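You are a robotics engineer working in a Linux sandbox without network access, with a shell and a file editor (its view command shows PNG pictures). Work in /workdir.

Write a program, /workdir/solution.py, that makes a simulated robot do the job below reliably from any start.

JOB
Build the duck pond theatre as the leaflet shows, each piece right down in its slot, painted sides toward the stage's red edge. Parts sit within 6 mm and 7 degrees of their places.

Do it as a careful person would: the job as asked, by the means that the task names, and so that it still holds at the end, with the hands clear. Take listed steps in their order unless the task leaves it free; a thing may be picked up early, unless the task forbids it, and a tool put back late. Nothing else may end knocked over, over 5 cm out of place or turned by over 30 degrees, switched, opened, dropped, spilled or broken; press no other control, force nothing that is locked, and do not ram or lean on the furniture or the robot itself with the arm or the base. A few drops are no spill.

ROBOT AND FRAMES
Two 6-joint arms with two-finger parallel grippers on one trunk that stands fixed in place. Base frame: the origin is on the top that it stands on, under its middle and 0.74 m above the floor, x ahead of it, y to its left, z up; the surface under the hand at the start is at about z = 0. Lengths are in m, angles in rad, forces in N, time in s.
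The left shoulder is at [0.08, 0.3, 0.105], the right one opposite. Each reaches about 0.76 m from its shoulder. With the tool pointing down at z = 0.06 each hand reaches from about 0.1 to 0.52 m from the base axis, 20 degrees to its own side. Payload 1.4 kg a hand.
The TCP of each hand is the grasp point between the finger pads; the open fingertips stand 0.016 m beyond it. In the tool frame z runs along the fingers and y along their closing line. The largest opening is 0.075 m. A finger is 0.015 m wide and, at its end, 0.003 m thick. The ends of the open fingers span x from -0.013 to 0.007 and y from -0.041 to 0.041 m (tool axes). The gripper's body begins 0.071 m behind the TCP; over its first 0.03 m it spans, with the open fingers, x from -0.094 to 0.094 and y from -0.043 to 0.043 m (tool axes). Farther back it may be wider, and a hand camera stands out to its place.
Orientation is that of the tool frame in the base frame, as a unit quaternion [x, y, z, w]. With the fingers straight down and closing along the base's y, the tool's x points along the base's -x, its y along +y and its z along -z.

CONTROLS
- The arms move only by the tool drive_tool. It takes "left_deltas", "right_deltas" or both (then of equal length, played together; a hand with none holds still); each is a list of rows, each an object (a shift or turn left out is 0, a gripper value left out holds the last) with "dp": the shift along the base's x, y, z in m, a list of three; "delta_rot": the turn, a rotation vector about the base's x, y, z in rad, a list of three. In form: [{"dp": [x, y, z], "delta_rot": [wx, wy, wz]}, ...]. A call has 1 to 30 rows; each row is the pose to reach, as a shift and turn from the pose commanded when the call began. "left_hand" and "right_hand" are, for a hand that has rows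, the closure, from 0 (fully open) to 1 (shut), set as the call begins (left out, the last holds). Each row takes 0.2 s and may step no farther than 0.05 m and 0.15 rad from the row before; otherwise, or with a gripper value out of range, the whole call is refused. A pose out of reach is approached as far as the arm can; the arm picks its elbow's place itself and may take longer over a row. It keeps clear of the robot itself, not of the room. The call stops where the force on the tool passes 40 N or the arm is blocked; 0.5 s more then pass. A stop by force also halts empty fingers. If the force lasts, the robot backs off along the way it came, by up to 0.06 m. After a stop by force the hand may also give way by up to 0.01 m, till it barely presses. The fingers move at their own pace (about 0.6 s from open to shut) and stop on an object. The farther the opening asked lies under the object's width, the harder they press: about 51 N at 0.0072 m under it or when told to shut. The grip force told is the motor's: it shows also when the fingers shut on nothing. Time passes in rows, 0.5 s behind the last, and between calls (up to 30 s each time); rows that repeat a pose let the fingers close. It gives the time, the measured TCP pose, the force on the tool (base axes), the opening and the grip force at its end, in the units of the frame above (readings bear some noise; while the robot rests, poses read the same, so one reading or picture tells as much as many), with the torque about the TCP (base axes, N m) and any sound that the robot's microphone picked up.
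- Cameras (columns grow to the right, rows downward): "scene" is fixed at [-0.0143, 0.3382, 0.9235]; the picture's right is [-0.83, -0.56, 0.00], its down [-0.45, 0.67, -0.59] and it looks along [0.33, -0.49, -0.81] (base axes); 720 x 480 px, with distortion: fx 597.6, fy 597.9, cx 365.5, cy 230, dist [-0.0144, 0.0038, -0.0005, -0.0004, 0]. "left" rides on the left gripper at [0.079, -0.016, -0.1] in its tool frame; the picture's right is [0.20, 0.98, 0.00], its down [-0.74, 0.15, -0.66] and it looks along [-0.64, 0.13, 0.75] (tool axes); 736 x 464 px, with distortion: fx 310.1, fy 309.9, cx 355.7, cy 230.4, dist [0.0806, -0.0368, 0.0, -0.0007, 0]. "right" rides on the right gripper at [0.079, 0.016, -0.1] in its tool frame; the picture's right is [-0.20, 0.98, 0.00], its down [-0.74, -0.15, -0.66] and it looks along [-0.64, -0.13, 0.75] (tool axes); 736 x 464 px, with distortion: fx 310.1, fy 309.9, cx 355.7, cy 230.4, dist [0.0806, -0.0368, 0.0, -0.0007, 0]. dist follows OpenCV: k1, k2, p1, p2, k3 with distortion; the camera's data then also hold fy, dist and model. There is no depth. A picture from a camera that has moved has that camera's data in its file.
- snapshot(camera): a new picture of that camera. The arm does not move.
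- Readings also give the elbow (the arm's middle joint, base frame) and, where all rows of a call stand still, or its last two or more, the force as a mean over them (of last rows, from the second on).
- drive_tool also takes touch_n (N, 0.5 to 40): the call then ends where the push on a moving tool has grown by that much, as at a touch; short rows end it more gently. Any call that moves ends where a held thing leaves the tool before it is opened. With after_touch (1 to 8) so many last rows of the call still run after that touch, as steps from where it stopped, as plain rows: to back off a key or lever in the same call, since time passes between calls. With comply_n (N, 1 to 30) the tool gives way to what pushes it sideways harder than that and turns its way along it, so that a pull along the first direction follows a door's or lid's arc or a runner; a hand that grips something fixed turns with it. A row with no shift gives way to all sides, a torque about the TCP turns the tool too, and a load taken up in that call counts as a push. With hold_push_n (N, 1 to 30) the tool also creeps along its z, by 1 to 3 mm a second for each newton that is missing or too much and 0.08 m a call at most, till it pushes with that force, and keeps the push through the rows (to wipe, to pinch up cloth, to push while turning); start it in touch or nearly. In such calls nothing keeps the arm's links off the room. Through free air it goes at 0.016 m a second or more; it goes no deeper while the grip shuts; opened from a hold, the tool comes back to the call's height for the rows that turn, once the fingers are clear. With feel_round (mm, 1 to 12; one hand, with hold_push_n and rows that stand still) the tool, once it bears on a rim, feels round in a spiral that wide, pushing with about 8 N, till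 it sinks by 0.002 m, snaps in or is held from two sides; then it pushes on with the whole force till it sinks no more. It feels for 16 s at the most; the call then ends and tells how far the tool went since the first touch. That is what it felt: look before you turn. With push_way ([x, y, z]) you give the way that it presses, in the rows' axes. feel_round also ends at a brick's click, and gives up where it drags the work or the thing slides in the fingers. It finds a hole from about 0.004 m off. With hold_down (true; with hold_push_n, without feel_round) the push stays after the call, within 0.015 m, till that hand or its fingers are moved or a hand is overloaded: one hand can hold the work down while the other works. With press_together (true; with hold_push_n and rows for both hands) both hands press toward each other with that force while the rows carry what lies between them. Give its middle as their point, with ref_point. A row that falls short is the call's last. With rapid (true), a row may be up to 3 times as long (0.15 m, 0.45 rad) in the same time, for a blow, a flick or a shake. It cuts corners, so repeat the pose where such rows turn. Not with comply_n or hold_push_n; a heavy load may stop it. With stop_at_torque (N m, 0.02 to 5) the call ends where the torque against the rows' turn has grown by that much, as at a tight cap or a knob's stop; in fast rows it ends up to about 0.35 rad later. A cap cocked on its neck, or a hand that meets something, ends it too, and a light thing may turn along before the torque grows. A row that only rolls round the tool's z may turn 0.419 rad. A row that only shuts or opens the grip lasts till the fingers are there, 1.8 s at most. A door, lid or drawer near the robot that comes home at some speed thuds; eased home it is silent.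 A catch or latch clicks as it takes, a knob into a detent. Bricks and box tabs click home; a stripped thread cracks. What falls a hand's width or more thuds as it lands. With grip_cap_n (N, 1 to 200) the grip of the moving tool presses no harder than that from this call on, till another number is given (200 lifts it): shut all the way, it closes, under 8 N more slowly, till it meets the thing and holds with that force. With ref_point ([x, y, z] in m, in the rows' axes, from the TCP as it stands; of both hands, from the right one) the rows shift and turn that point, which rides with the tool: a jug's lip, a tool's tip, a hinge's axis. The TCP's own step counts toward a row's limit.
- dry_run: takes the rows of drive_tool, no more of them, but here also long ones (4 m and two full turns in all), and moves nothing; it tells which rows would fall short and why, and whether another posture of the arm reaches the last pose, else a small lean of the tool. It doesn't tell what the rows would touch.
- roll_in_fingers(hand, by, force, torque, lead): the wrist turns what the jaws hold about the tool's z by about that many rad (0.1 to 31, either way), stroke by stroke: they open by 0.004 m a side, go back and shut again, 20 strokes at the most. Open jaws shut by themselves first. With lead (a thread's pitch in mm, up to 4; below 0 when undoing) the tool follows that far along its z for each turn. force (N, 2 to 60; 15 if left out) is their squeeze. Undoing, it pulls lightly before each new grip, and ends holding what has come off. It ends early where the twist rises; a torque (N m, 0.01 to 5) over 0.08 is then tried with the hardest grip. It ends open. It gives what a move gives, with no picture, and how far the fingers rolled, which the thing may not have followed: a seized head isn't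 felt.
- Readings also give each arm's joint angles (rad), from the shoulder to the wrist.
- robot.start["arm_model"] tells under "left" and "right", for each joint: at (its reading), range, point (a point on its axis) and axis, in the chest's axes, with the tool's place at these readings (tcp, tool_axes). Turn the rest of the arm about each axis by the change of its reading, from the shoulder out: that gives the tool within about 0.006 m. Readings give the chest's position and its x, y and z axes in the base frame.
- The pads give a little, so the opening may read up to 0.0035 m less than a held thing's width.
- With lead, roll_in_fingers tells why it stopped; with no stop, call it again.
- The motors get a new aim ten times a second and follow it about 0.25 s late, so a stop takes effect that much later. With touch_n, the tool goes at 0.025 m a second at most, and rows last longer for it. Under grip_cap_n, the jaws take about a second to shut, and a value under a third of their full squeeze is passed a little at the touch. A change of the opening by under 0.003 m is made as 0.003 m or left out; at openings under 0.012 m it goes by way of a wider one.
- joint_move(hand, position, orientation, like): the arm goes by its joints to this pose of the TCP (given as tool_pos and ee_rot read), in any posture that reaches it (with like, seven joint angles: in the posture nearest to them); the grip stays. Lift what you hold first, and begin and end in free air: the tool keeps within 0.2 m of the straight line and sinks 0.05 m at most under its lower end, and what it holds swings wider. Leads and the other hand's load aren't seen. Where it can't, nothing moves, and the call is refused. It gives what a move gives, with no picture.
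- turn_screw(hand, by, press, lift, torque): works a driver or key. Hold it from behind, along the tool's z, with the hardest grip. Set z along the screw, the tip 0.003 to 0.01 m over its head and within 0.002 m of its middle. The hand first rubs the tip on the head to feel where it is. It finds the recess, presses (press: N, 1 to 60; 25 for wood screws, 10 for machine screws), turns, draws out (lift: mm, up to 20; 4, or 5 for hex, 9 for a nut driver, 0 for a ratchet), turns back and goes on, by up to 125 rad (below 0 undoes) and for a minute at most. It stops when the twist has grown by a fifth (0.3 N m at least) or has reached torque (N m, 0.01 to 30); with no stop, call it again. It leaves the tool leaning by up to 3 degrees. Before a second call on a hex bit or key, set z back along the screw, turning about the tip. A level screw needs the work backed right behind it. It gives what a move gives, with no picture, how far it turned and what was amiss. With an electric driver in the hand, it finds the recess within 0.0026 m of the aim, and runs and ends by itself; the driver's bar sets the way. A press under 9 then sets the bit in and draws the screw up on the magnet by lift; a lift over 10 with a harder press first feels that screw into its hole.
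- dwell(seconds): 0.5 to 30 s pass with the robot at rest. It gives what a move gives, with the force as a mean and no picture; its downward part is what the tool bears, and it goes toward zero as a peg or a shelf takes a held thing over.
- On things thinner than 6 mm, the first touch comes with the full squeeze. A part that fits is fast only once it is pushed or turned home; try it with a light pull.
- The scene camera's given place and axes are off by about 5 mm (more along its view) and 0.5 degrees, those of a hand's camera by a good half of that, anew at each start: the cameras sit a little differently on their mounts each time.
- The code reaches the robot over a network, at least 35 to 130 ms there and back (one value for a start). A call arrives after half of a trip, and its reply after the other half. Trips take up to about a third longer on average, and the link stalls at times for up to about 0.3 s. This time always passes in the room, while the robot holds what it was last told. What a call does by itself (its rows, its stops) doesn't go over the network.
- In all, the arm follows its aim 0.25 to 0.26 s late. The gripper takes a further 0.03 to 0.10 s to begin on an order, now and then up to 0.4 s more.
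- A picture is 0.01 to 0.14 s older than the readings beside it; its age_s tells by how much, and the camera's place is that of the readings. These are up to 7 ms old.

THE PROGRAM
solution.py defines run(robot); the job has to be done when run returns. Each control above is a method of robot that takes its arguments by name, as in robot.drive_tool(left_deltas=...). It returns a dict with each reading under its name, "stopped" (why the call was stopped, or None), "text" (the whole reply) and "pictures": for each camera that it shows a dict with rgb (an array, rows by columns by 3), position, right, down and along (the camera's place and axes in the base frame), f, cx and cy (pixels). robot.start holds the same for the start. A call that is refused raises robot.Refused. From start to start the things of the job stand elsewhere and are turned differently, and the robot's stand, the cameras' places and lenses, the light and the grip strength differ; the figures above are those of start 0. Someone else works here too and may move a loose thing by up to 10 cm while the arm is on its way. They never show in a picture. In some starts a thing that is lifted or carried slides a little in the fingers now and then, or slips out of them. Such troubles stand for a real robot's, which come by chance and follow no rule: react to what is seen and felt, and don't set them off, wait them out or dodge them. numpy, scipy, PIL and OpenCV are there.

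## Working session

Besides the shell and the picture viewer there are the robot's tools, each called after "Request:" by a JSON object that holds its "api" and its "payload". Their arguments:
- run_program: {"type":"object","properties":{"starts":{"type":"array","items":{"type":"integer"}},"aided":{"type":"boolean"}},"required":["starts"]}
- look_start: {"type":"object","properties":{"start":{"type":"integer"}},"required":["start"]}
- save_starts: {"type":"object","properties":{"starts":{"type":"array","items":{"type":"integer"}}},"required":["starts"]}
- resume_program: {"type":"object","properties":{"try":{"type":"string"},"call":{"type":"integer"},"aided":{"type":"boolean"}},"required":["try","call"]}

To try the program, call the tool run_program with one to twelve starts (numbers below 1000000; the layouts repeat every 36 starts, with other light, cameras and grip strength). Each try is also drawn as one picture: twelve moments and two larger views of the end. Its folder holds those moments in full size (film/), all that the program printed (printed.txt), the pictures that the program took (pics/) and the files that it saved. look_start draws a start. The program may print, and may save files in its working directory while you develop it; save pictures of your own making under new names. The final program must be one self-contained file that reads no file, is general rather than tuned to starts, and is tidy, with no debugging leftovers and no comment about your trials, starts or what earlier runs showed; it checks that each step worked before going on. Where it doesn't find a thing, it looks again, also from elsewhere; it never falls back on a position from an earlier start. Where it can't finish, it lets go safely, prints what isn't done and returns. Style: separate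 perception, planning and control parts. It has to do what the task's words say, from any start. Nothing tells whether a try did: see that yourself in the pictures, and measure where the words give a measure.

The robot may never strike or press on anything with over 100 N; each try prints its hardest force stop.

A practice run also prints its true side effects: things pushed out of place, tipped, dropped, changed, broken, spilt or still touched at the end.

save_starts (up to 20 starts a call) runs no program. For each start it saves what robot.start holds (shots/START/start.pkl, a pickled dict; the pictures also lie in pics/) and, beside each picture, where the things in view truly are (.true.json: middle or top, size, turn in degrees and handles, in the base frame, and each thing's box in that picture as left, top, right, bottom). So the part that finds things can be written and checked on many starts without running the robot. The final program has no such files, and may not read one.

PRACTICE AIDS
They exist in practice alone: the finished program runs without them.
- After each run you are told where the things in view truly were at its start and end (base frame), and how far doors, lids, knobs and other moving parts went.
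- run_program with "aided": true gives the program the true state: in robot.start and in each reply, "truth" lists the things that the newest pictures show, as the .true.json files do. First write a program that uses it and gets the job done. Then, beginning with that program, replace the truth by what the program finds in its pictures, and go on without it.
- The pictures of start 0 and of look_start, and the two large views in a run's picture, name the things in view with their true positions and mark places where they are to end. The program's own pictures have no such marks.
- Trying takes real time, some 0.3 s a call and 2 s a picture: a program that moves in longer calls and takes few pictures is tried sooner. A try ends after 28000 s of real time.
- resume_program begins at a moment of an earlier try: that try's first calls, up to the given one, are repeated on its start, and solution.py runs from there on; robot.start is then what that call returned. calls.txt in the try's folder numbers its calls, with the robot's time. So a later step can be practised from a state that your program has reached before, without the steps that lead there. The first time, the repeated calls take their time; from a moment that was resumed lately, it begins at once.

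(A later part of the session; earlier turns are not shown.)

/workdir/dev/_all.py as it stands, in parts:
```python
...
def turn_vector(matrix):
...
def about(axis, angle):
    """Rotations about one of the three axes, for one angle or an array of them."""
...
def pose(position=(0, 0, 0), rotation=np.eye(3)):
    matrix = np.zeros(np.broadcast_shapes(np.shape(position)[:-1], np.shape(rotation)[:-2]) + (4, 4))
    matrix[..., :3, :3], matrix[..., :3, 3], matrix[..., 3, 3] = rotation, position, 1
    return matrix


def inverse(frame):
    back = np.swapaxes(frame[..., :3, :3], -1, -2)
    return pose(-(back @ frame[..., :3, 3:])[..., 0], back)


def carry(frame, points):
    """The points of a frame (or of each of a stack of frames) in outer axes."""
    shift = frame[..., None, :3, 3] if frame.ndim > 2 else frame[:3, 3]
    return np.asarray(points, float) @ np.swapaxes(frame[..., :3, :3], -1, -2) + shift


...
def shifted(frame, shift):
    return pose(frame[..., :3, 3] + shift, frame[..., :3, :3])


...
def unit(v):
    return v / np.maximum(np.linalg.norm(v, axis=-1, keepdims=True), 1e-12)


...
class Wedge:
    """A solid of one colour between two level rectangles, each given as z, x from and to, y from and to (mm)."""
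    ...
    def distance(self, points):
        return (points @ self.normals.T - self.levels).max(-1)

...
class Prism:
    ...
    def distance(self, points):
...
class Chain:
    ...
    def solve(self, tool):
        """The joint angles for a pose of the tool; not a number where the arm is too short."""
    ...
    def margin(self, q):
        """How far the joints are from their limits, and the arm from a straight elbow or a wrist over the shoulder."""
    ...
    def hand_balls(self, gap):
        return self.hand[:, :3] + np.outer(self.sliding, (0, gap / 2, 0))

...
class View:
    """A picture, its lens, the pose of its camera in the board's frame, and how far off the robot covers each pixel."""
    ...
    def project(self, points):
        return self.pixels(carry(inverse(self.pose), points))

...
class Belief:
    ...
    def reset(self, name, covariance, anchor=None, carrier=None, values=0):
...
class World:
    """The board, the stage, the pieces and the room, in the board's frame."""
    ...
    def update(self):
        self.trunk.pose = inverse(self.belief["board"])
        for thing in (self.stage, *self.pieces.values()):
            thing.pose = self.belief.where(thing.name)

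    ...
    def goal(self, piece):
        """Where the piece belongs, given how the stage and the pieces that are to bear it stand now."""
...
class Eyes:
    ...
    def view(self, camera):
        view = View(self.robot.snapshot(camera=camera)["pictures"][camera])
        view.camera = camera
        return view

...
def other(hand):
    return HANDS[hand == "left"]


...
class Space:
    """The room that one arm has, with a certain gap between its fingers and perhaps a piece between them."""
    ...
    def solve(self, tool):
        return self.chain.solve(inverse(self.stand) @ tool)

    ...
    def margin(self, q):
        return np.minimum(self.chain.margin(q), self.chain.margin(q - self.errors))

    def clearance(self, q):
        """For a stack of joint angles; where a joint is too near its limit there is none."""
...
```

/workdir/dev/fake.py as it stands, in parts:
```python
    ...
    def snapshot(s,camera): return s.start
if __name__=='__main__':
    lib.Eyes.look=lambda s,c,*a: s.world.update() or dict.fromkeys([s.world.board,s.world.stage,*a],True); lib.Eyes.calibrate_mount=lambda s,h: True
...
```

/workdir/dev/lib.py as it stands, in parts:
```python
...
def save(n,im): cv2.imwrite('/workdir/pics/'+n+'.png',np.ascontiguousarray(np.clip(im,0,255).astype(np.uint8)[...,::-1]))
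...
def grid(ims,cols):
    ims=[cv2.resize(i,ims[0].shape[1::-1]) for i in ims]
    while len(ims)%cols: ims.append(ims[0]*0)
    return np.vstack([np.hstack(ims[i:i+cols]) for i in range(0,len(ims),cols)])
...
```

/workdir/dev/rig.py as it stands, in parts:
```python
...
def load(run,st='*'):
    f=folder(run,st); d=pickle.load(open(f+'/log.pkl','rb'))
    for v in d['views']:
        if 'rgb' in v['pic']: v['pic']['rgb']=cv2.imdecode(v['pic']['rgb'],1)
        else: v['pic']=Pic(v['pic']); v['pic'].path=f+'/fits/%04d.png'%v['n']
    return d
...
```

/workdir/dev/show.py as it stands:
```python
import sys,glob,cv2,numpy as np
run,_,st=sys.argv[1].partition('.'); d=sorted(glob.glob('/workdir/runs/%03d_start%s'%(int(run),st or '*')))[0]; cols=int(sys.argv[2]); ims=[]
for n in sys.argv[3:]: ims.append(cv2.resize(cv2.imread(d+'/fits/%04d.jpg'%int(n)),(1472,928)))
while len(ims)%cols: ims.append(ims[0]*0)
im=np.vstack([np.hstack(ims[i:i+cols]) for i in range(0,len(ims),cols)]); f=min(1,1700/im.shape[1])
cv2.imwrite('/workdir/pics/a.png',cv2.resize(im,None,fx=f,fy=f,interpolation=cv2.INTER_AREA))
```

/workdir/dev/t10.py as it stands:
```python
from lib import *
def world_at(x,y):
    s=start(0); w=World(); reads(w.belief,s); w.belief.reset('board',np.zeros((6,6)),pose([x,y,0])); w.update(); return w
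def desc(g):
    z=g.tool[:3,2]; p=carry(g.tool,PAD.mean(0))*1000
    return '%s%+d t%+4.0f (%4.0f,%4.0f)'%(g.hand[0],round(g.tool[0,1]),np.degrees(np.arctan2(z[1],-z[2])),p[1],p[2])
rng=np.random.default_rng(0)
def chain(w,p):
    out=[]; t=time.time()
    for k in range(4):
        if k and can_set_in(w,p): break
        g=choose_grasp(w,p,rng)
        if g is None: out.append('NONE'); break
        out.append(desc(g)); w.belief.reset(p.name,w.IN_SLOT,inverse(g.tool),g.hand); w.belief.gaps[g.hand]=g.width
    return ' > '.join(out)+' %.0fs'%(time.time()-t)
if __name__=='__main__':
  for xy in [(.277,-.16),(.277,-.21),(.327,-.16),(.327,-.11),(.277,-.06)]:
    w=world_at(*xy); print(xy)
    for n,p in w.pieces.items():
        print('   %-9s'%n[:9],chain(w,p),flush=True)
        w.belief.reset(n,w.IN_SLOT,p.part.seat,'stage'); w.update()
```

```bash
cd /workdir/runs; for s in 1 2 7; do echo "--- $s"; grep -E "==|Trying|FAILED|!!|plunged|pushed|sunk|left \[|missed" 015_start$s/printed.txt | grep -v " look " | cut -c1-100 | awk '{printf "%s%s", (/==/?"\n":" "), $0}' | sed 's/  */ /g' | cut -c1-900; echo; done
```

```text
--- 1

== [28] sky t=64 cpu=10 [28] grasp sky left [ 0. -0.8 -0.6] [ 0. 0. 114.] [55] plunged [-0.1 0.8 9.2 -0.2 0.8 7.5] 0 [58] sunk [-0.1 -0.1 0. -0.1 -0.1 0.2] True [62] left [ 0. -0. -0.2 -0.1 -0. 0. ] True
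== [62] sun t=131 cpu=22 [85] plunged [-3.1 -0.3 15.3 -3.3 -0.3 15.3] 0 [92] plunged [-0.7 -0.2 12.6 -1. -0.2 12.4] 0 [93] pushed [ 0.4 -0.1 10.8 0.4 -0.1 10.7] [96] plunged [-0.7 1. 6.8 -0.7 1. 6.6] 0 [97] pushed [-0.7 0.8 5.3 -0.7 0.8 5.2] [107] plunged [-0.1 0.3 2.8 -0. 0.3 2.7] 1 [110] sunk [-0.6 0.9 0.4 -0.5 0.9 0.6] True [114] left [ 0.2 1. -0. 0.1 1. -0. ] True
== [114] hill t=240 cpu=41 [140] plunged [-0.5 0.2 6.8 -0.7 0.2 7.5] 0 [143] sunk [-0.3 -0.1 0.6 -0.2 -0.1 0.8] True [147] left [-0.1 -0.2 0.1 -0.1 -0.2 0. ] True
== [147] apple tree t=317 cpu=56 [147] grasp apple tree left [ 0. -0.3 -0.9] [ 0. 0. 64.] [168] plunged [-0.1 0.3 9. -0.4 0.3 8.4] 0 [171] sunk [-0.3 -0.1 0.2 -0.3 -0.1 0.1] True [175] left [-0.2 -0.2 0.2 -0.1 -0.2 0.2] True
== [175] cherry tree t=381 cpu=67 [200] plunged [-0.3 -0.1 6.3 -0.3 -0.1 6.6] 0 [203] sunk [ 0.3 -0.4 0.3 0.2 -0.4 0.3] True [207] left [-0.1 -0.4 0.1 -0. -0.4 0.1] True
== [207] long wave t=455 cpu=78 [229] plunged [-0.2 0.2 9.8 -0. 0.2 10.6] 0 [230] pushed [0.3 0.1 8.2 0.4 0.1 8.1] [233] sunk [0.3 0.6 7.4 0.3 0.6 7. ] True [237] left [-0.2 0.4 0.5 -0.1 0.4 0.5] True
== [237] mother duck t=526 cpu=92 [237] grasp mother duck left [ 0. -0.2 -1. ] [ 0. 2.1 18.7] [262] plunged [-0.1 0.1 8.2 0.2 0.1 7.5] 0 [265] sunk [-0.3 -0.5 0.4 -0.4 -0.5 0.5] True [269] left [-0.1 -0.6 0.4 -0.3 -0.6 0.6] True
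== [269] first duckling t=600 cpu=106 [269] grasp first duckling left [ 0. -0.3 -0.9] [ 0. 1.2 16.3] [289] plunged [0. 0.2 9.5 0. 0.2 9.3] 0 [290] pushed [-0.5 -0.1 3.5 -0.5 -0.1 3.4] [293] sunk [-0. 2.4 1.1 -0.1 2.4 0.3] True [297] left [-0.2 -0.2 0.4 -0.1 -0.2 0.4] True
== [297] second duckling t=664 cpu=119 [320] plunged [0. 0.4 8.1 0.2 0.4 8.5] 0 [323] sunk [-0.2 0.1 1.4 -0.1 0.1 1.1] True [327] left [-0.2 -0.7 -0.2 -0. -0.7 0.1] True
== [327] left reed t=731 cpu=131 [348] plunged [-0.3 -0.2 7.6 -0.4 -0.2 7.9] 0 [351] sunk [ 0.3 -0.4 0.1 0.3 -0.4 0.2] True [355] left [ 0.2 -0.3 0. 0.2 -0.3 -0. ] True
== [355] right reed t=798 cpu=141 [378] plunged [ 0.7 -0. 7.4 0.7 -0. 7.5] 0 [381] sunk [-0. -0.3 0.2 -0. -0.3 0.3] True [385] left [ 0.2 -0.2 -0.2 0.2 -0.2 -0.2] True
== [385] short wave t=866 cpu=149 [409] plunged [-0.1 0.1 7.1 -0.1 0.1 8.4] 0 [412] sunk [-0.2 -0.3 0.4 0. -0.3 0.5] True [416] left [-0. -0.5 -0. 0.1 -0.5 0.1] True
== [416] left pillar t=935 cpu=159 [439] plunged [0.2 0.1 7.3 0.3 0.1 8.1] 0 [442] sunk [ 0.3 -0.5 -0.1 0.3 -0.5 -0.1] True [446] left [ 0.3 -0.5 -0.1 0.3 -0.5 -0.1] True
== [446] right pillar t=1000 cpu=171 [473] plunged [0.1 0.3 6.3 0.6 0.3 5.7] 0 [476] sunk [ 0. -0.2 0.1 0.1 -0.2 0. ] True [480] left [ 0.2 -0.6 -0.2 0.3 -0.6 -0.1] True
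== [480] arch t=1080 cpu=184 [480] grasp arch left [ 0. -0.8 -0.6] [ 0. 0. 19.6] [509] plunged [-0.1 0.1 10. -0.6 0.1 6.1] 0 [510] pushed [-0.5 -0.6 10.4 -0.6 -0.5 13. ] [517] plunged [0.1 0.3 6. 0.3 0.3 3.7] 1 [520] sunk [ 0.1 1. 1. 0.5 1.1 -0.6] True [524] left [ 0.2 -0.5 1. 0. -0.5 0.2] True
== [524] end t=1172 cpu=203

--- 2

== [28] sky t=65 cpu=11 [28] grasp sky left [ 0. -0.6 -0.8] [ 0. 0. 103.] [62] plunged [ 0. 1.6 10.5 -0.4 1.6 7.8] 0 [63] pushed [-0. 0.7 2.2 0.1 0.8 1.3] [66] sunk [-0.5 -0.2 0.3 -0.5 -0.2 0.9] True [70] left [-0. 0.1 0.3 -0.8 0.1 0.6] True
== [70] sun t=148 cpu=22 [94] plunged [-3.7 -0.1 15.9 -3.8 -0.1 16.1] 0 [99] plunged [-0.4 0.3 8.9 -0.6 0.3 8.9] 0 [104] plunged [ 0.8 -0.3 1.3 0.4 -0.3 1.2] 0 [107] sunk [-0.2 -0.3 0.2 -0.2 -0.3 0.2] True [111] left [-0.1 -0.2 0. -0.1 -0.2 0. ] True
== [111] hill t=234 cpu=39 [138] plunged [-0.1 0.3 6.2 -0.1 0.3 7.5] 0 [141] sunk [ 0. 0.3 0.1 -0.1 0.3 0.1] True [145] left [ 0.2 0.3 0. 0. 0.3 -0. ] True
== [145] apple tree t=315 cpu=55 [145] grasp apple tree left [ 0. -0.3 -0.9] [ 0. 0. 64.] [161] stage missed [175] plunged [-0.3 0.7 9.7 -0.3 0.7 9.3] 0 [176] pushed [0.1 0.2 4.6 0.1 0.2 4.4] [179] sunk [ 0.1 -0.6 0. 0.1 -0.6 -0.1] True [183] left [ 0.2 -0.3 -0.2 -0.1 -0.3 -0.1] True
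== [183] cherry tree t=405 cpu=76 [207] plunged [-0.3 0.1 6.4 0.1 0.1 6.7] 0 [210] sunk [-0.1 -0.7 -0.1 -0.1 -0.7 -0. ] True [214] left [-0.1 -0.8 0. -0. -0.8 0.1] True
== [214] long wave t=479 cpu=88 [239] plunged [-0.3 -0.1 7.6 -0.3 -0.1 8.6] 0 [242] sunk [0. 0.3 0.5 0.1 0.3 0.4] True [246] left [-0.2 0.4 0.8 -0. 0.4 0.5] True
== [246] mother duck t=553 cpu=103 [246] grasp mother duck left [ 0. -0.2 -1. ] [ 0. 2.1 18.7] [268] plunged [-0.9 0.4 10.4 -0.9 0.4 10. ] 0 [269] pushed [ 0. -0.6 4.5 0. -0.6 4.6] [272] sunk [ 0.4 -0.7 0. 0.6 -0.7 0.1] True [276] left [ 0.2 -1.4 0.1 0.2 -1.4 0.3] True
== [276] first duckling t=628 cpu=118 [276] grasp first duckling left [ 0. -0.3 -0.9] [ 0. 1.2 16.3] [299] plunged [0.1 0.3 3.5 0.1 0.3 3. ] 0 [302] sunk [-0.2 -0.1 0.2 -0.2 -0.1 0.2] True [306] left [-0.1 -1. -0.8 -0.1 -1. -0.7] True
== [306] second duckling t=695 cpu=131 [335] plunged [-0.1 -0.6 6.7 -0.1 -0.5 7.1] 0 [338] sunk [-0. -0.6 0.2 -0.1 -0.6 0.1] True [342] left [-0.1 -0.5 -0.1 -0.1 -0.5 0.1] True
== [342] left reed t=776 cpu=144 !! 358 drive_tool None ['left hand out of reach, approached as far as the arm can: row 25 (row 25: t Trying again: the left arm stopped: out of reach Trying again: it found no way there; nothing moved Trying again: it found no way there; nothing moved Trying again: it found no way there; nothing moved Trying again: it found no way there; nothing moved Trying again: it found no way there; nothing moved Trying again: it found no way there; nothing moved Trying again: it found no way there; nothing moved Trying again: it found no way there; nothing moved FAILED left reed
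== [358] end t=833 cpu=150

--- 7

== [30] sky t=69 cpu=11 [30] grasp sky left [ 0. -0.9 -0.5] [ 0. 0. 125.] [60] plunged [ 0.4 -0.3 10.3 0.4 -0.3 8.1] 0 [61] pushed [1.3 0.3 1.9 1.4 0.4 1.4] [64] sunk [ 0. -0.6 0. -0.1 -0.6 -0.1] True [68] left [ 0.1 -0.6 -0.1 -0.1 -0.6 -0. ] True
== [68] sun t=144 cpu=24 [89] plunged [-3.3 -0.5 20.6 -3.4 -0.5 20.7] 0 [90] pushed [ 0.2 0.1 20.6 0.2 0.1 20.7] [98] plunged [-5. -0.1 20.6 -4.7 -0.1 20.6] 1 [99] pushed [-0.9 0.5 20.6 -0.8 0.5 20.5] [105] plunged [-3.2 0.6 17.2 -3.2 0.6 17.2] 2 [114] plunged [-1.7 0.5 12.9 -1.5 0.5 12.9] 0 [115] pushed [-0.4 0.6 12.6 -0.3 0.6 12.5] [119] plunged [-0.3 -0. 12.8 -0.4 0. 12.9] 1 [120] pushed [-0.5 0.1 12.4 -0.4 0.1 12.5] [126] plunged [ 1.1 0.3 18.9 1.1 0.3 19. ] 2 [127] pushed [ 0.7 -0.3 18.6 0.8 -0.3 18.7] [147] plunged [ 2.9 -2.1 20.9 2.8 -2.1 21.3] 3 [148] pushed [ 2.2 -1.3 13.2 2.2 -1.3 13.4] [168] plunged [ 7.3 4. 18.4 7.2 4. 18.2] 4 [169] pushed [ 3.9 1.3 11.3 3.9 1.3 11.2] [189] plunged [12.9 0.3 15. 13. 0.3 15.1] 0 [190] pushed [ 9.6 -0.2 14.2 9.6 -0.2 14.3] [210] plunged [12.6 0.8 15.4 12.7 0.8 15.4] 1 [211] pushed [ 9.3 0.2 14.5 9.4 0.2 14.6] [231] plunged [12.7 0.2 15.2 12.7 0
== [341] hill t=605 cpu=143 [365] plunged [-0.3 -0.5 5.4 -0.7 -0.5 6.5] 0 [368] sunk [-0.3 0.4 1.5 -0.3 0.4 1.3] True [372] left [-0.2 0.3 0.3 -0.1 0.3 0.1] True
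== [372] apple tree t=677 cpu=154 [372] grasp apple tree left [ 0. -0.5 -0.9] [ 0. 0. 64.] [396] plunged [-0.2 0.2 8.2 -0.2 0.2 7.6] 0 [399] sunk [-0.2 0.1 0.2 -0.2 0.1 0.2] True [403] left [-0.1 0.1 -0. -0. 0.1 0. ] True
== [403] cherry tree t=747 cpu=165 [430] plunged [-0.1 0. 6.4 -0.2 0. 6.6] 0 [433] sunk [-0.2 -0.2 -0. -0.2 -0.2 0. ] True [437] left [-0.1 -0.2 -0. 0. -0.2 0. ] True
== [437] long wave t=826 cpu=179 [464] plunged [ 5.8 -2.5 14.8 6.1 -2.5 16.3] 0 [465] pushed [11.5 0.1 15.8 11.7 0.1 15.8] [471] plunged [ 6.7 -1.4 14.9 6.4 -1.4 16.2] 1 [472] pushed [10.5 0.1 15.9 10.6 0.1 16. ] [482] plunged [ 7.7 -3. 14.9 7.3 -3. 16.5] 2 [483] pushed [11.6 -0.8 15.6 12.1 -0.8 15.9] [491] plunged [ 6.7 -2.2 15.2 6.6 -2.2 16.4] 3 [492] pushed [ 6.1 0.2 13.3 6.1 0.2 13.2] [498] plunged [-0.1 0.8 7.4 -0. 0.8 8.5] 4 [501] sunk [ 0. -0.2 0.4 -0. -0.2 0.3] True [505] left [ 0.2 -0.1 0.2 0.3 -0.1 0.2] True
== [505] mother duck t=963 cpu=201 [531] plunged [0.1 0.4 8.2 0.4 0.4 9. ] 0 [534] sunk [-0.3 -0.7 -0.1 -0. -0.7 0. ] True [538] left [-0.3 -1. 0.1 -0. -1. 0.2] True
== [538] first duckling t=1039 cpu=213 [567] plunged [-0.1 -0.9 6.9 -0.2 -0.9 7.4] 0 [570] sunk [ 0. -0.1 0.2 0.1 -0.1 0.2] True [574] left [-0.1 -0.2 0.1 0.2 -0.2 0.2] True
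== [574] second duckling t=1117 cpu=226 [598] plunged [-0.1 -0.9 6.8 -0.1 -0.9 7.2] 0 [601] sunk [ 0.1 0.4 0.3 0.2 0.4 -0. ] True [605] left [ 0.3 -0.4 -0.2 0.3 -0.4 -0.1] True
== [605] left reed t=1188 cpu=239 [629] plunged [ 0.1 -0.9 7.7 0.1 -0.9 8. ] 0 [632] sunk [ 0. -0.8 0.3 -0. -0.8 0.4] True [636] left [ 0.2 -0.2 0.1 -0.1 -0.2 0.1] True
== [636] right reed t=1261 cpu=252 [660] plunged [-0. 0.2 7.4 0.2 0.2 7.2] 0 [663] sunk [-0.2 0.5 1.1 -0.2 0.5 1.1] True [667] left [ 0.1 0.3 -0.1 0.1 0.3 -0.1] True
== [667] short wave t=1334 cpu=262 [695] plunged [-0. -0.6 7.1 0.4 -0.6 8.4] 0 [698] sunk [-0.2 -0. 0.5 0. -0. 0.5] True [702] left [-0.1 0.1 0.1 0.1 0.1 0.1] True
== [702] left pillar t=1411 cpu=275 [725] plunged [ 0.4 -0.3 7.1 0.4 -0.3 7.8] 0 [727] stage missed [729] sunk [ 0.4 -0.3 -0.1 0.5 -0.3 0. ] True [733] left [ 0.9 -0.2 -0.2 0.7 -0.2 -0.2] True
== [733] right pillar t=1483 cpu=289 [759] plunged [-0.2 1. 7.8 -0. 1. 7.1] 0 [762] sunk [ 0.4 -0.2 0.2 0.4 -0.2 0.2] True [766] left [ 0.1 -0.5 0.1 0.2 -0.5 0.1] True
== [766] arch t=1565 cpu=306 [766] grasp arch left [ 0. -0.8 -0.6] [ 0. 11. 19.6] [800] plunged [0. 2.3 6.7 0.8 2.4 2.7] 0 [801] pushed [0.8 0.7 1.5 1. 0.7 0.4] [804] sunk [ 1.3 -1.2 0.3 1.1 -1.2 -1.1] True [808] left [ 1.6 -0.5 0.5 0.2 -0.5 -0.9] True
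== [808] end t=1658 cpu=328
```

```bash
cd /workdir/dev; cat > t31.py <<'EOF'
from t10 import *
for xy in [(.277,-.16),(.277,-.21),(.327,-.16),(.327,-.11),(.277,-.06)]:
    w=world_at(*xy); print(xy); p=w.pieces['sky']; w.belief.reset('sky',w.IN_SLOT,p.part.seat,'stage'); w.update(); p=w.pieces['sun']
    for hand in HANDS:
      sp=Space(w,hand,0.0108+0.005,without=[p],alone=True); sp.LEAST_MARGIN=-9
      for side in (1,-1):
        row=[]
        for tilt in range(-100,101,10):
            axes=about(0,np.radians(tilt))@np.array([[0,side,0],[side,0,0],[0,0,-1]]); T=pose(-axes@PINCH,axes)
            qs=sp.solve(np.array([p.pose@T,shifted(p.pose,.028*UP)@T]+[w.goal(p)@pose((0,0,h))@T for h in (0,.028)]))
            m=sp.margin(qs); c=sp.clearance(np.nan_to_num(qs))
            if min(m[2:])>-0.08 and min(c[2:])>-0.002: row.append('%+d: rack %.2f/%.0f seat %.2f,%.2f/%.0f'%(tilt,min(m[:2]),min(c[:2])*1000,m[2],m[3],min(c[2:])*1000))
        if row: print('  ',hand,side,' | '.join(row))
EOF
python t31.py
```

```text
(0.277, -0.16)
   right 1 +0: rack -0.73/6 seat 0.04,-0.08/6 | +10: rack -0.70/6 seat 0.09,-0.02/6 | +20: rack -0.69/6 seat 0.13,0.01/6 | +30: rack -0.69/6 seat 0.15,0.04/6 | +40: rack -0.71/6 seat 0.15,0.04/6 | +50: rack -0.74/6 seat 0.13,0.02/6 | +60: rack -0.80/-3 seat 0.08,-0.03/6
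   right -1 +10: rack 0.28/6 seat 0.07,-0.05/6 | +20: rack 0.38/6 seat 0.11,-0.01/6 | +30: rack 0.42/6 seat 0.12,0.01/6 | +40: rack 0.41/6 seat 0.12,0.01/6 | +50: rack 0.40/6 seat 0.09,-0.03/6
(0.277, -0.21)
   right 1 +0: rack -0.68/6 seat 0.04,-0.08/6 | +10: rack -0.65/6 seat 0.06,-0.06/6 | +20: rack -0.62/6 seat 0.06,-0.05/6 | +30: rack -0.62/6 seat 0.05,-0.06/6
   right -1 +10: rack 0.39/6 seat 0.05,-0.07/6 | +20: rack 0.42/6 seat 0.05,-0.07/6
(0.327, -0.16)
   right 1 +10: rack -0.58/6 seat 0.05,-0.08/6 | +20: rack -0.57/6 seat 0.09,-0.03/6 | +30: rack -0.57/6 seat 0.11,-0.00/6 | +40: rack -0.59/6 seat 0.12,0.01/6 | +50: rack -0.63/6 seat 0.11,0.00/6 | +60: rack -0.71/-3 seat 0.06,-0.04/6
   right -1 +30: rack 0.41/6 seat 0.07,-0.06/6 | +40: rack 0.40/6 seat 0.08,-0.05/6 | +50: rack 0.38/6 seat 0.05,-0.06/6
(0.327, -0.11)
   right 1 +10: rack -0.64/6 seat 0.06,-0.06/6 | +20: rack -0.63/6 seat 0.14,0.02/6 | +30: rack -0.63/6 seat 0.20,0.09/6 | +40: rack -0.66/6 seat 0.25,0.14/6 | +50: rack -0.70/6 seat 0.25,0.18/6 | +60: rack -0.77/-3 seat 0.18,0.18/6 | +70: rack -0.86/-19 seat 0.10,0.10/6 | +80: rack -0.97/-22 seat 0.03,-0.00/6
   right -1 +20: rack 0.21/6 seat 0.08,-0.05/6 | +30: rack 0.34/6 seat 0.15,0.02/6 | +40: rack 0.40/6 seat 0.20,0.08/6 | +50: rack 0.39/6 seat 0.24,0.12/6 | +60: rack 0.38/-10 seat 0.18,0.14/6 | +70: rack 0.36/-19 seat 0.10,0.10/6
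(0.277, -0.06)
   left 1 -40: rack 0.19/6 seat 0.25,0.18/6
   right 1 +10: rack -0.78/6 seat 0.11,0.02/6 | +20: rack -0.78/6 seat 0.18,0.13/6 | +30: rack -0.79/6 seat 0.24,0.23/6 | +40: rack -0.80/6 seat 0.29,0.29/6 | +50: rack -0.84/6 seat 0.25,0.25/6 | +60: rack -0.88/-3 seat 0.18,0.18/6 | +70: rack -0.94/-19 seat 0.10,0.10/6 | +80: rack -1.01/-22 seat 0.01,0.01/6
   right -1 +10: rack -1.00/40 seat 0.07,-0.06/6 | +20: rack 0.04/6 seat 0.18,0.06/6 | +30: rack 0.27/6 seat 0.29,0.17/6 | +40: rack 0.39/6 seat 0.32,0.27/6 | +50: rack 0.41/6 seat 0.26,0.26/6 | +60: rack 0.40/-10 seat 0.19,0.19/6 | +70: rack 0.40/-19 seat 0.11,0.11/6 | +80: rack 0.39/-30 seat 0.02,0.02/6 | +90: rack 0.21/-51 seat -0.05,-0.05/1
```

```bash
cd /workdir; sed -n '/== .437. long wave/,/\[472\] pushed/p' runs/015_start7/printed.txt | grep -v "J:" | cut -c1-200 | head -60; python dev/show.py 15.7 2 467 468 500 504; grep "!!" runs/015_start2/printed.txt
```

```text
== [437] long wave t=826 cpu=179
  [437] grasp long wave right [ 0.  -0.2 -1. ] [ 0. 11. 21.]
    look 443 right b:708/0.96 stage:0/0.00 long :199/0.69 [ 0.6 0.2 -0.8 -0.2 2.6 0.9] [ 0. -0.  0.  0.  0.  0.1] [ 0.1 0.1 0. -0.1 -3.2 0.3]
    look 445 right b:688/0.90 stage:0/0.00 long :238/0.56 [ 0.3 0.3 0.5 -1. -0.1 0.4] [ 0. 0. -0. -0. -0. -0.] [ 0.2 0.2 -0. -0.1 -2.4 -0.2]
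    look 445 right b:688/0.90 stage:0/0.00 long :237/0.56 [ 0.3 0.3 0.5 -1. -0.1 0.3] [ 0. 0. -0. -0. -0. -0.] [ 0.2 0.2 -0. -0.2 -2.5 -0.2]
  [446] settle [ 1.5 -1.   0.7 -1.9 -3.3 -4. ] 1.70>1.58 [-2.9  4.4  0.   3.8  0.   0. ]
  [447] settle [ 0.5 -0.3  0.6  1.2  1.9 -4.8] 1.58>0.59 [0.  0.  0.  6.8 0.  0. ]
  [448] shut [ 0.5 -0.3  0.6  1.1  1.8 -4.7] 0.0034
    look 450 right b:690/0.90 stage:0/0.00 long :149/0.75 [-0. -0. -0.9 0.7 2.  1.5] [ 0. -0. -0. 0. -0. 0.] [-0.1 0.3 -0.3 4.4 7.7 0.6]
  [450] grip [ 0.5 -0.  -0.1  5.6  2.7 -0.4]
    look 455 left b:373/0.99 stage:712/0.74 long :354/0.95 [ 0.5 0.6 -0.3 -0.9 -2.  0.4] [ 0.1 0.1 0.1 0.3 0. -1.4] [-0.3 -1.4 -0.3 -9.3 2.  0.7]
    look 456 right b:159/0.85 stage:708/0.86 long :145/0.87 [-0.5 -0.5 -0.6 -5. -1.  1.4] [-0. -0.  0.  0.3 0.8 -0.4] [-0.2 0.3 0.2 1.4 -1.5 1.5]
    look 456 right b:159/0.85 stage:708/0.86 long :145/0.87 [-0.5 -0.5 -0.6 -5. -1.  1.4] [-0. -0.  0.  0.3 0.8 -0.4] [-0.2 0.3 0.2 1.4 -1.5 1.5]
  [457] settle [ 0.6  0.4  0.5  2.4 -4.1  4.4] glide
    look 458 left b:311/1.00 stage:653/0.73 long :315/0.82 [ 0.2 0.2 -0.  0.3 0.9 0.3] [ 0.  0.1 0.1 0.2 0. -0.6] [ 0.1 -0.3 0.1 -3. -0.9 -0.1]
    look 459 right b:61/0.83 stage:668/0.90 long :146/0.88 [-0.4 -0.1 0.1 -1. -1.7 0.6] [ 0.  0. -0. -0.  1.1 -0.4] [-0.1 0.2 0.2 1.2 -1.8 0.9]
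    look 459 right b:61/0.83 stage:668/0.90 long :146/0.88 [-0.4 -0.1 0.1 -1. -1.7 0.6] [ 0.  0. -0. -0.  1.1 -0.4] [-0.1 0.2 0.2 1.2 -1.8 0.9]
  [460] settle [  1.   -1.    0.6 -12.6  18.   -0.6] 1.67>1.27 [ 1.2  6.9  0.  -5.1  0.   6. ]
    look 461 right b:61/0.82 stage:656/0.92 long :152/0.97 [-0.4 0.4 0.1 2.2 -0.9 0.2] [ 0. -0.1 0. -0.  0.9 -0.2] [-0.2 0.6 0.1 -0.2 -0.4 0.7]
    look 461 right b:61/0.82 stage:656/0.92 long :152/0.97 [-0.4 0.4 0.1 2.2 -0.9 0.2] [ 0. -0.1 0. -0.  0.9 -0.2] [-0.2 0.6 0.1 -0.2 -0.4 0.7]
  [462] settle [ 0.5  0.   0.8 -8.3 18.8  3.3] 0.84>0.48 [ 0.   0.   0.   0.  -3.6 -3.8]
    look 463 right b:58/0.78 stage:652/0.92 long :151/0.95 [-0.4 0.2 0.  1.7 0.  0.6] [ 0.1 -0.  0.  0.1 1.1 -0.3] [-0.3 0.4 -0.  0.8 0.5 0.8]
    look 463 right b:58/0.78 stage:652/0.92 long :151/0.95 [-0.4 0.2 0.  1.7 0.  0.6] [ 0.1 -0.  0.  0.1 1.1 -0.3] [-0.3 0.4 -0.  0.8 0.5 0.8]
  [463] lined [ 0.2  0.4  0.8 -7.2 19.3  4.1] 2 [-0.3 -0.1 -1.  -1.8  4.3 -0. ]
  [464] plunged [ 5.8 -2.5 14.8  6.1 -2.5 16.3] 0
  [465] pushed [11.5  0.1 15.8 11.7  0.1 15.8]
  [466] settle [ 0.7  0.1 -0.4  0.5 -2.2  2.3] glide
    look 467 left b:304/1.00 stage:653/0.73 long :317/0.82 [ 0.1 0.1 0.1 -1.  0. -0.7] [ 0.  0.1 0.  0.1 -0. -0.2] [ 0.4 0.5 -0.2 -0.2 -1.7 1.4]
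    look 468 right b:57/0.81 stage:670/0.90 long :147/0.98 [-0.1 0.3 -0.1 -0.3 -2.4 1.1] [ 0. -0.1 0.  0.1 0.8 -0.1] [ 0.2 -0.2 -0.2 0.7 -1.9 0.6]
    look 468 right b:57/0.81 stage:670/0.90 long :147/0.98 [-0.1 0.3 -0.1 -0.3 -2.4 1.1] [ 0. -0.1 0.  0.1 0.8 -0.1] [ 0.2 -0.2 -0.2 0.7 -1.9 0.6]
  [469] settle [  0.4   0.1   0.4 -11.   17.1  -3.6] 0.69>0.45 [ 1.6  0.   0.   0.   0.  12.2]
    look 470 right b:59/0.85 stage:645/0.92 long :146/0.99 [ 0.2 -0.3 0.  0.7 -0.3 -3.5] [ 0.  0.1 -0. -0.1 0.7 -0.2] [-0.1 -0.3 0.1 -0.1 -0.1 -2.8]
    look 470 right b:59/0.85 stage:645/0.92 long :146/0.99 [ 0.2 -0.3 0.  0.7 -0.3 -3.5] [ 0.  0.1 -0. -0.1 0.7 -0.2] [-0.1 -0.3 0.1 -0.1 -0.1 -2.8]
  [470] lined [  0.3  -0.2   0.5 -11.1  17.   -6.1] 1 [-0.3 -0.1 -1.  -1.8  4.3 -0. ]
  [471] plunged [ 6.7 -1.4 14.9  6.4 -1.4 16.2] 1
  [472] pushed [10.5  0.1 15.9 10.6  0.1 16. ]
!! 358 drive_tool None ['left hand out of reach, approached as far as the arm can: row 25 (row 25: the arm would meet the other arm; short by 0.016 m and 0.052 rad)', "left joints allow a turn about the tool's z of: [0.0, -1.047]"]
```

View /workdir/pics/a.png

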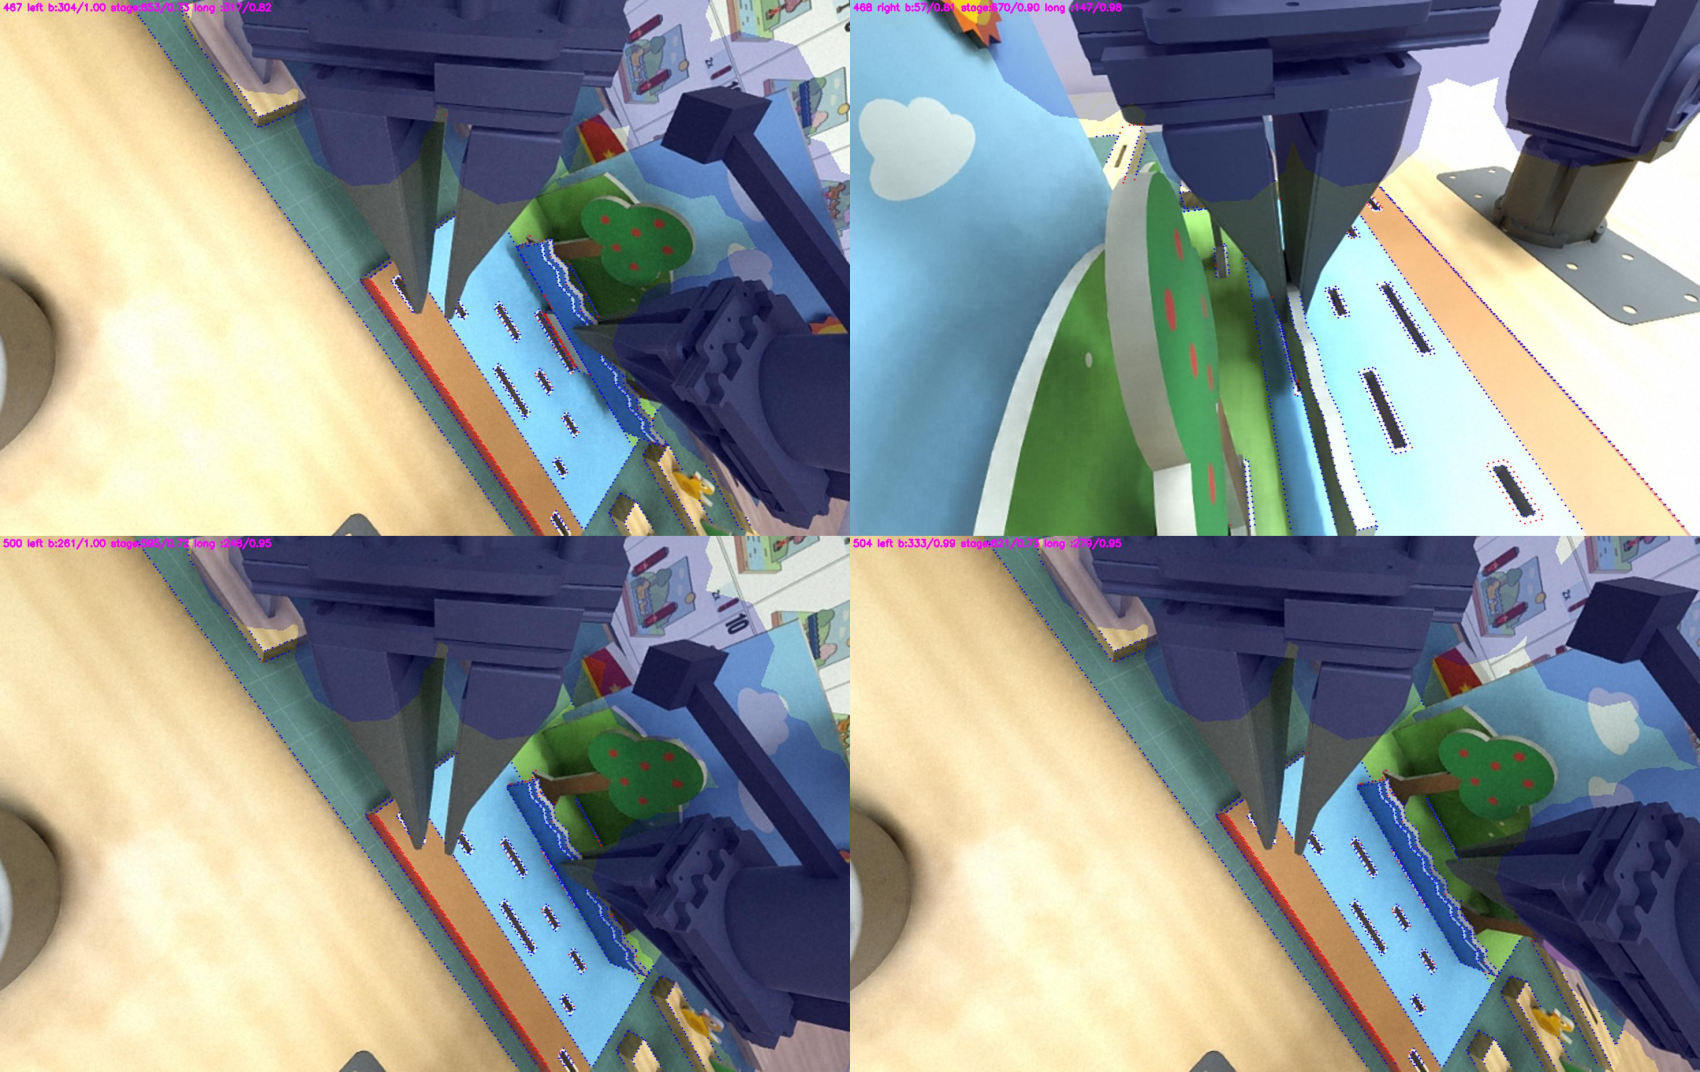

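```bash
cd /workdir/dev; cat > t32.py <<'EOF'
from rig import *
def near(run,st,n,hand,names,dz=(0,-0.004,-0.019)):
    d=load(run,st); v=[x for x in d['views'] if x['n']==n][-1]; w=World(); ch=CHAINS[hand]
    for name in names:
        p=w.pieces[name]; s=inverse(v['stage'])@v['pieces'][name]; print(name,'lean',turn_vector(s)[1].round(3))
        for lean in (-.062,0,.026,.062):
            foot=pose((p.part.seat[0,3],0,0.029)); P=v['stage']@foot@pose(rotation=about(1,lean))@inverse(foot)@p.part.seat
            out=[]
            for z in dz:
                c=carry(shifted(v['tools'][hand],z*UP),ch.hand_balls(v['gaps'][hand])); dist=p.shape.distance(carry(inverse(P),c))-ch.hand[:,3]; k=dist.argmin()
                out.append('%.1f %s'%(dist[k]*1000,(ch.hand[k]*1000).round()))
            print('   ',lean,out)
    print('tool',(inverse(v['stage'])@v['tools'][hand]).round(3)[:3])
near(15,7,468,'right',['cherry tree','apple tree','hill'])
near(15,1,233,'right',['cherry tree','apple tree'],(0,-0.007))
EOF
python t32.py; cd ..; grep -n "grasp long" runs/015_start{1,2}/printed.txt; python dev/show.py 15.1 2 232 233 236 237
```

```text
cherry tree lean -0.004
    -0.062 ['4.6 [-69.  14. -58.  10.]', '1.9 [-69.  14. -58.  10.]', '-4.6 [-69.  14. -58.  10.]']
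    0 ['7.3 [-69.  14. -58.  10.]', '5.2 [-69.  14. -58.  10.]', '0.9 [-69.  14. -58.  10.]']
    0.026 ['9.2 [-69.  14. -58.  10.]', '7.2 [-69.  14. -58.  10.]', '1.1 [-80.  29. -85.  14.]']
    0.062 ['11.9 [-69.  14. -58.  10.]', '10.2 [-69.  14. -58.  10.]', '1.7 [-80.  29. -85.  14.]']
apple tree lean -0.003
    -0.062 ['8.1 [  1.  10. -33.   7.]', '7.3 [  0.  12. -46.   9.]', '3.9 [  0.  12. -46.   9.]']
    0 ['11.5 [  1.  10. -33.   7.]', '9.8 [  0.  12. -46.   9.]', '6.4 [ -0.  14. -58.  10.]']
    0.026 ['12.9 [  0.  12. -46.   9.]', '11.1 [  0.  12. -46.   9.]', '7.8 [ -0.  14. -58.  10.]']
    0.062 ['14.9 [  0.  12. -46.   9.]', '13.2 [  0.  12. -46.   9.]', '9.9 [ -0.  14. -58.  10.]']
hill lean -0.001
    -0.062 ['29.3 [  0.  12. -46.   9.]', '27.8 [  0.  12. -46.   9.]', '22.8 [  2.  38. -76.   6.]']
    0 ['33.5 [  0.  12. -46.   9.]', '32.5 [  0.  12. -46.   9.]', '24.7 [  2.  38. -76.   6.]']
    0.026 ['35.3 [  0.  12. -46.   9.]', '34.2 [ 5.  2. 14.  2.]', '25.7 [  2.  38. -76.   6.]']
    0.062 ['36.3 [ 5.  2. 14.  2.]', '32.3 [ 5.  2. 14.  2.]', '27.4 [  2.  38. -76.   6.]']
tool [[-0.002  1.     0.009 -0.001]
 [ 0.985  0.003 -0.17   0.015]
 [-0.17   0.009 -0.985  0.075]]
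cherry tree lean -0.004
    -0.062 ['3.6 [ -0. -14. -58.  10.]', '1.2 [ -0. -14. -58.  10.]']
    0 ['6.2 [  2. -24. -76.   6.]', '4.3 [ -0. -14. -58.  10.]']
    0.026 ['6.9 [  2. -24. -76.   6.]', '4.7 [ -7. -29. -85.  14.]']
    0.062 ['6.2 [  2. -38. -76.   6.]', '4.6 [  2. -38. -76.   6.]']
apple tree lean -0.006
    -0.062 ['4.0 [-69. -14. -58.  10.]', '0.4 [-69. -14. -58.  10.]']
    0 ['6.9 [-69. -14. -58.  10.]', '4.2 [-69. -14. -58.  10.]']
    0.026 ['8.8 [-69. -14. -58.  10.]', '6.3 [-69. -14. -58.  10.]']
    0.062 ['11.6 [-69. -14. -58.  10.]', '7.7 [-80. -29. -85.  14.]']
tool [[ 0.    -1.     0.004 -0.002]
 [-0.937  0.002  0.348 -0.006]
 [-0.348 -0.004 -0.937  0.059]]
runs/015_start1/printed.txt:276:  [207] grasp long wave right [ 0.   0.3 -0.9] [ 0.  0. 18.]
runs/015_start2/printed.txt:315:  [214] grasp long wave right [ 0.   0.3 -0.9] [ 0. 11. 18.]
```

View /workdir/pics/a.png

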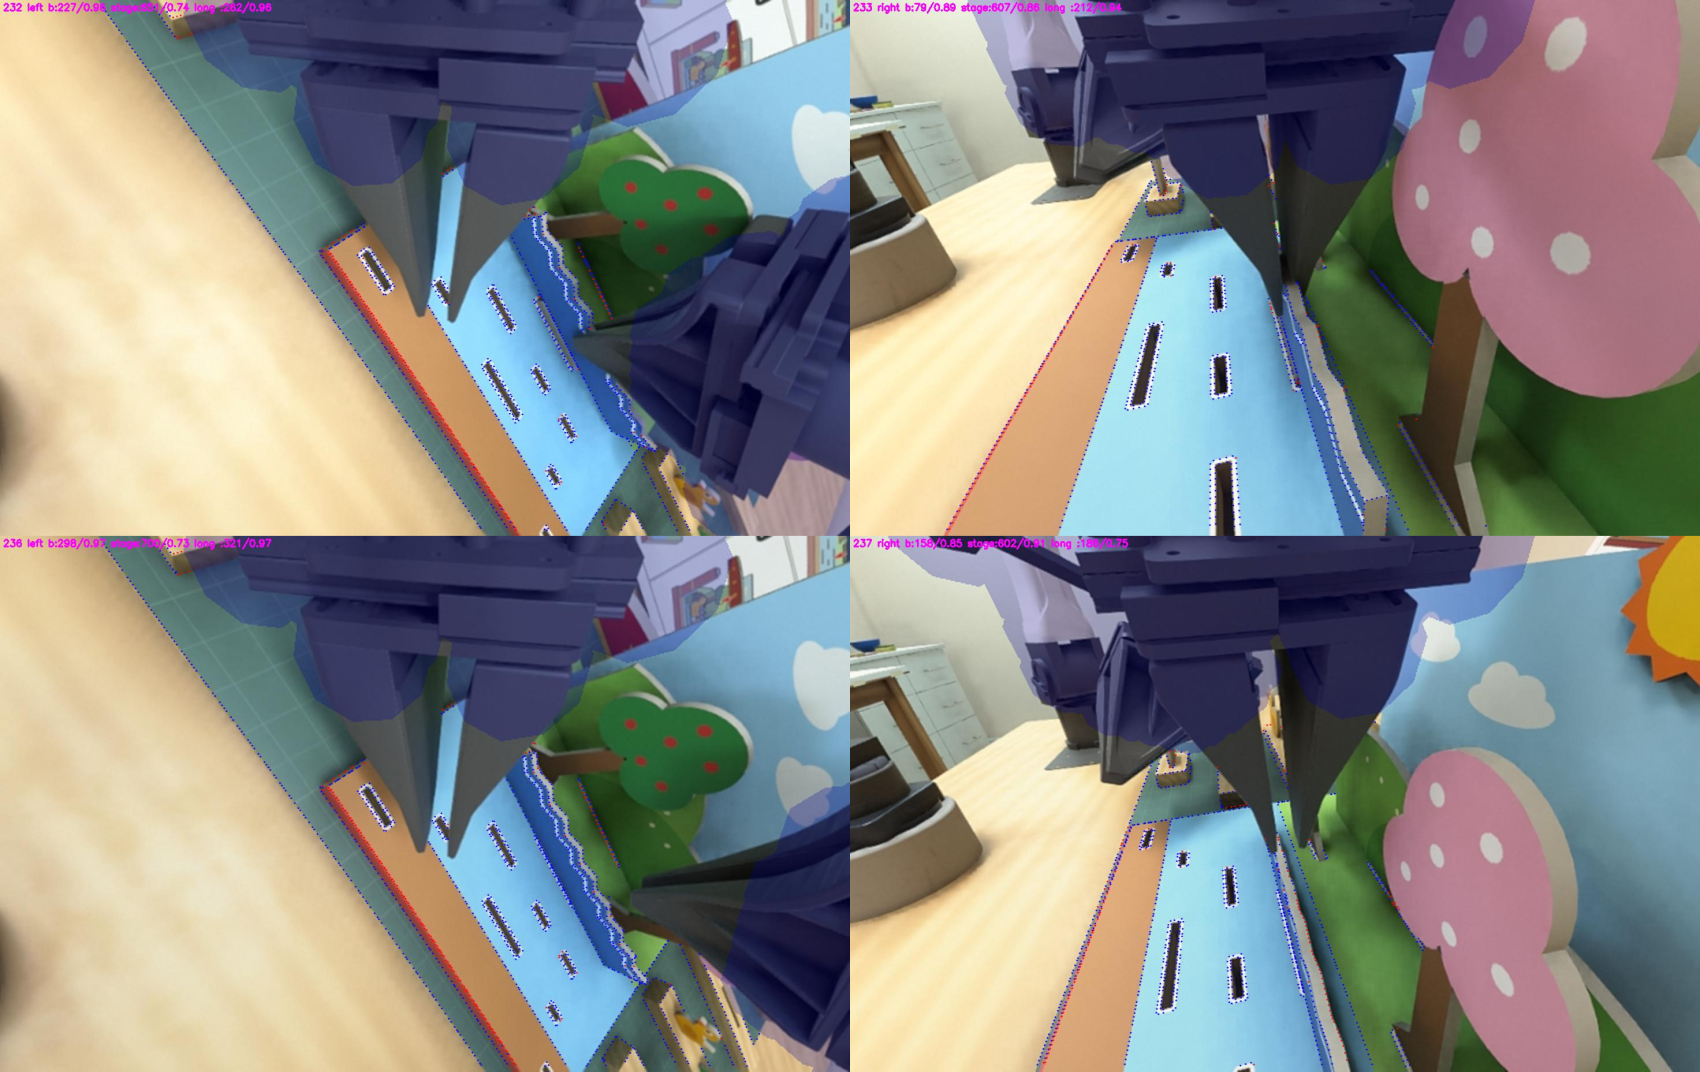

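```bash
cd /workdir/dev; cat > t33.py <<'EOF'
from rig import *
def box(x0,x1,y0,y1,z0,z1): return Wedge((z0,x0,x1,y0,y1),(z1,x0,x1,y0,y1),DARK)
def hand_im(d,n,size=560,boxes=()):
    v=[x for x in d['views'] if x['n']==n][-1]; view=View(v['pic']); view.pose=v['pose']; h=other(v['camera']); T=v['tools'][h]; g=v['gaps'][h]
    c=view.project(carry(T,[(-0.04,0,-0.05)]))[0]; r=0.075*310/np.linalg.norm(carry(T,[(-0.04,0,-0.05)])[0]-view.pose[:3,3]); s=size/(2*r)
    M=np.array([[s,0,size/2-s*c[0]],[0,s,size/2-s*c[1]]]); im=np.clip(255*(np.maximum(cv2.warpAffine(view.image,M,(size,size),flags=cv2.INTER_CUBIC),0)/255)**0.55,0,255).astype(np.uint8); raw=im.copy()
    def wire(wd,F,col):
        a,b=wd.corners
        for p,q in [*zip(a,np.roll(a,1,0)),*zip(b,np.roll(b,1,0)),*zip(a,b)]:
            px=view.project(carry(F,np.linspace(p,q,8)))@M[:,:2].T+M[:,2]; cv2.polylines(im,[np.round(px*16).astype(np.int32)],False,col,1,cv2.LINE_AA,4)
    for side in (1,-1):
        F=T@pose((0,side*g/2,0))
        for pair in zip(FINGER,FINGER[1:]): wire(Wedge(*np.multiply(pair,(1,1,1,side,side)),DARK),F,(255,0,0) if side>0 else (0,200,0))
    wire(box(-94,7,-43,43,-71,-82),T,(255,255,0))
    e=carry(inverse(T),view.pose[:3,3]); out=np.vstack([raw[::-1,::-1],im[::-1,::-1]]).copy(); cv2.putText(out,'%d eye %s gap %.0f'%(n,(e*1000).round(),g*1000),(5,18),0,0.5,(255,0,255),1); return out
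if __name__=='__main__':
    cands=[]
    for st in (1,7,2):
        d=load(15,st)
        for v in d['views']:
            if v['camera']=='scene' or v['tools'] is None: continue
            h=other(v['camera']); T=v['tools'][h]; p=carry(T,[(-0.04,0,-0.06)])[0]; l=carry(inverse(v['pose']),p)
            if 0.05<l[2] and np.linalg.norm(l)<0.25 and abs(l[0]/l[2])<0.95 and -0.65<l[1]/l[2]<0.6*abs(l[0]/l[2])-0.15: cands.append((st,v['n'],unit(carry(inverse(T),v['pose'][:3,3])-(-0.04,0,-0.06)),np.linalg.norm(l),h))
    ims=[]
    for want in ((0,1,0),(0,-1,0),(-1,0,0.2),(1,0,0.2),(0,0.5,1),(-1,1,0.3)):
        c=max(cands,key=lambda c:c[2]@unit(np.array(want,float))-c[3]); print(want,c); ims.append(hand_im(load(15,c[0]),c[1]))
    save('a',grid(ims[:3],3)); save('b',grid(ims[3:],3))
EOF
python t33.py
```

```text
(0, 1, 0) (1, 113, array([-0.1395,  0.9218,  0.3617]), np.float64(0.17017035050666854), 'right')
(0, -1, 0) (7, 398, array([ 0.0077, -0.9991,  0.0422]), np.float64(0.14608370834822637), 'left')
(-1, 0, 0.2) (7, 782, array([-0.9906, -0.0549, -0.1249]), np.float64(0.15525066778439064), 'left')
(1, 0, 0.2) (1, 462, array([ 0.9099, -0.4079, -0.0752]), np.float64(0.23042675316508818), 'right')
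(0, 0.5, 1) (2, 87, array([-0.253 ,  0.8393,  0.4813]), np.float64(0.15677818954719125), 'right')
(-1, 1, 0.3) (1, 445, array([-0.5794,  0.8149, -0.0147]), np.float64(0.15340187408329614), 'right')
```

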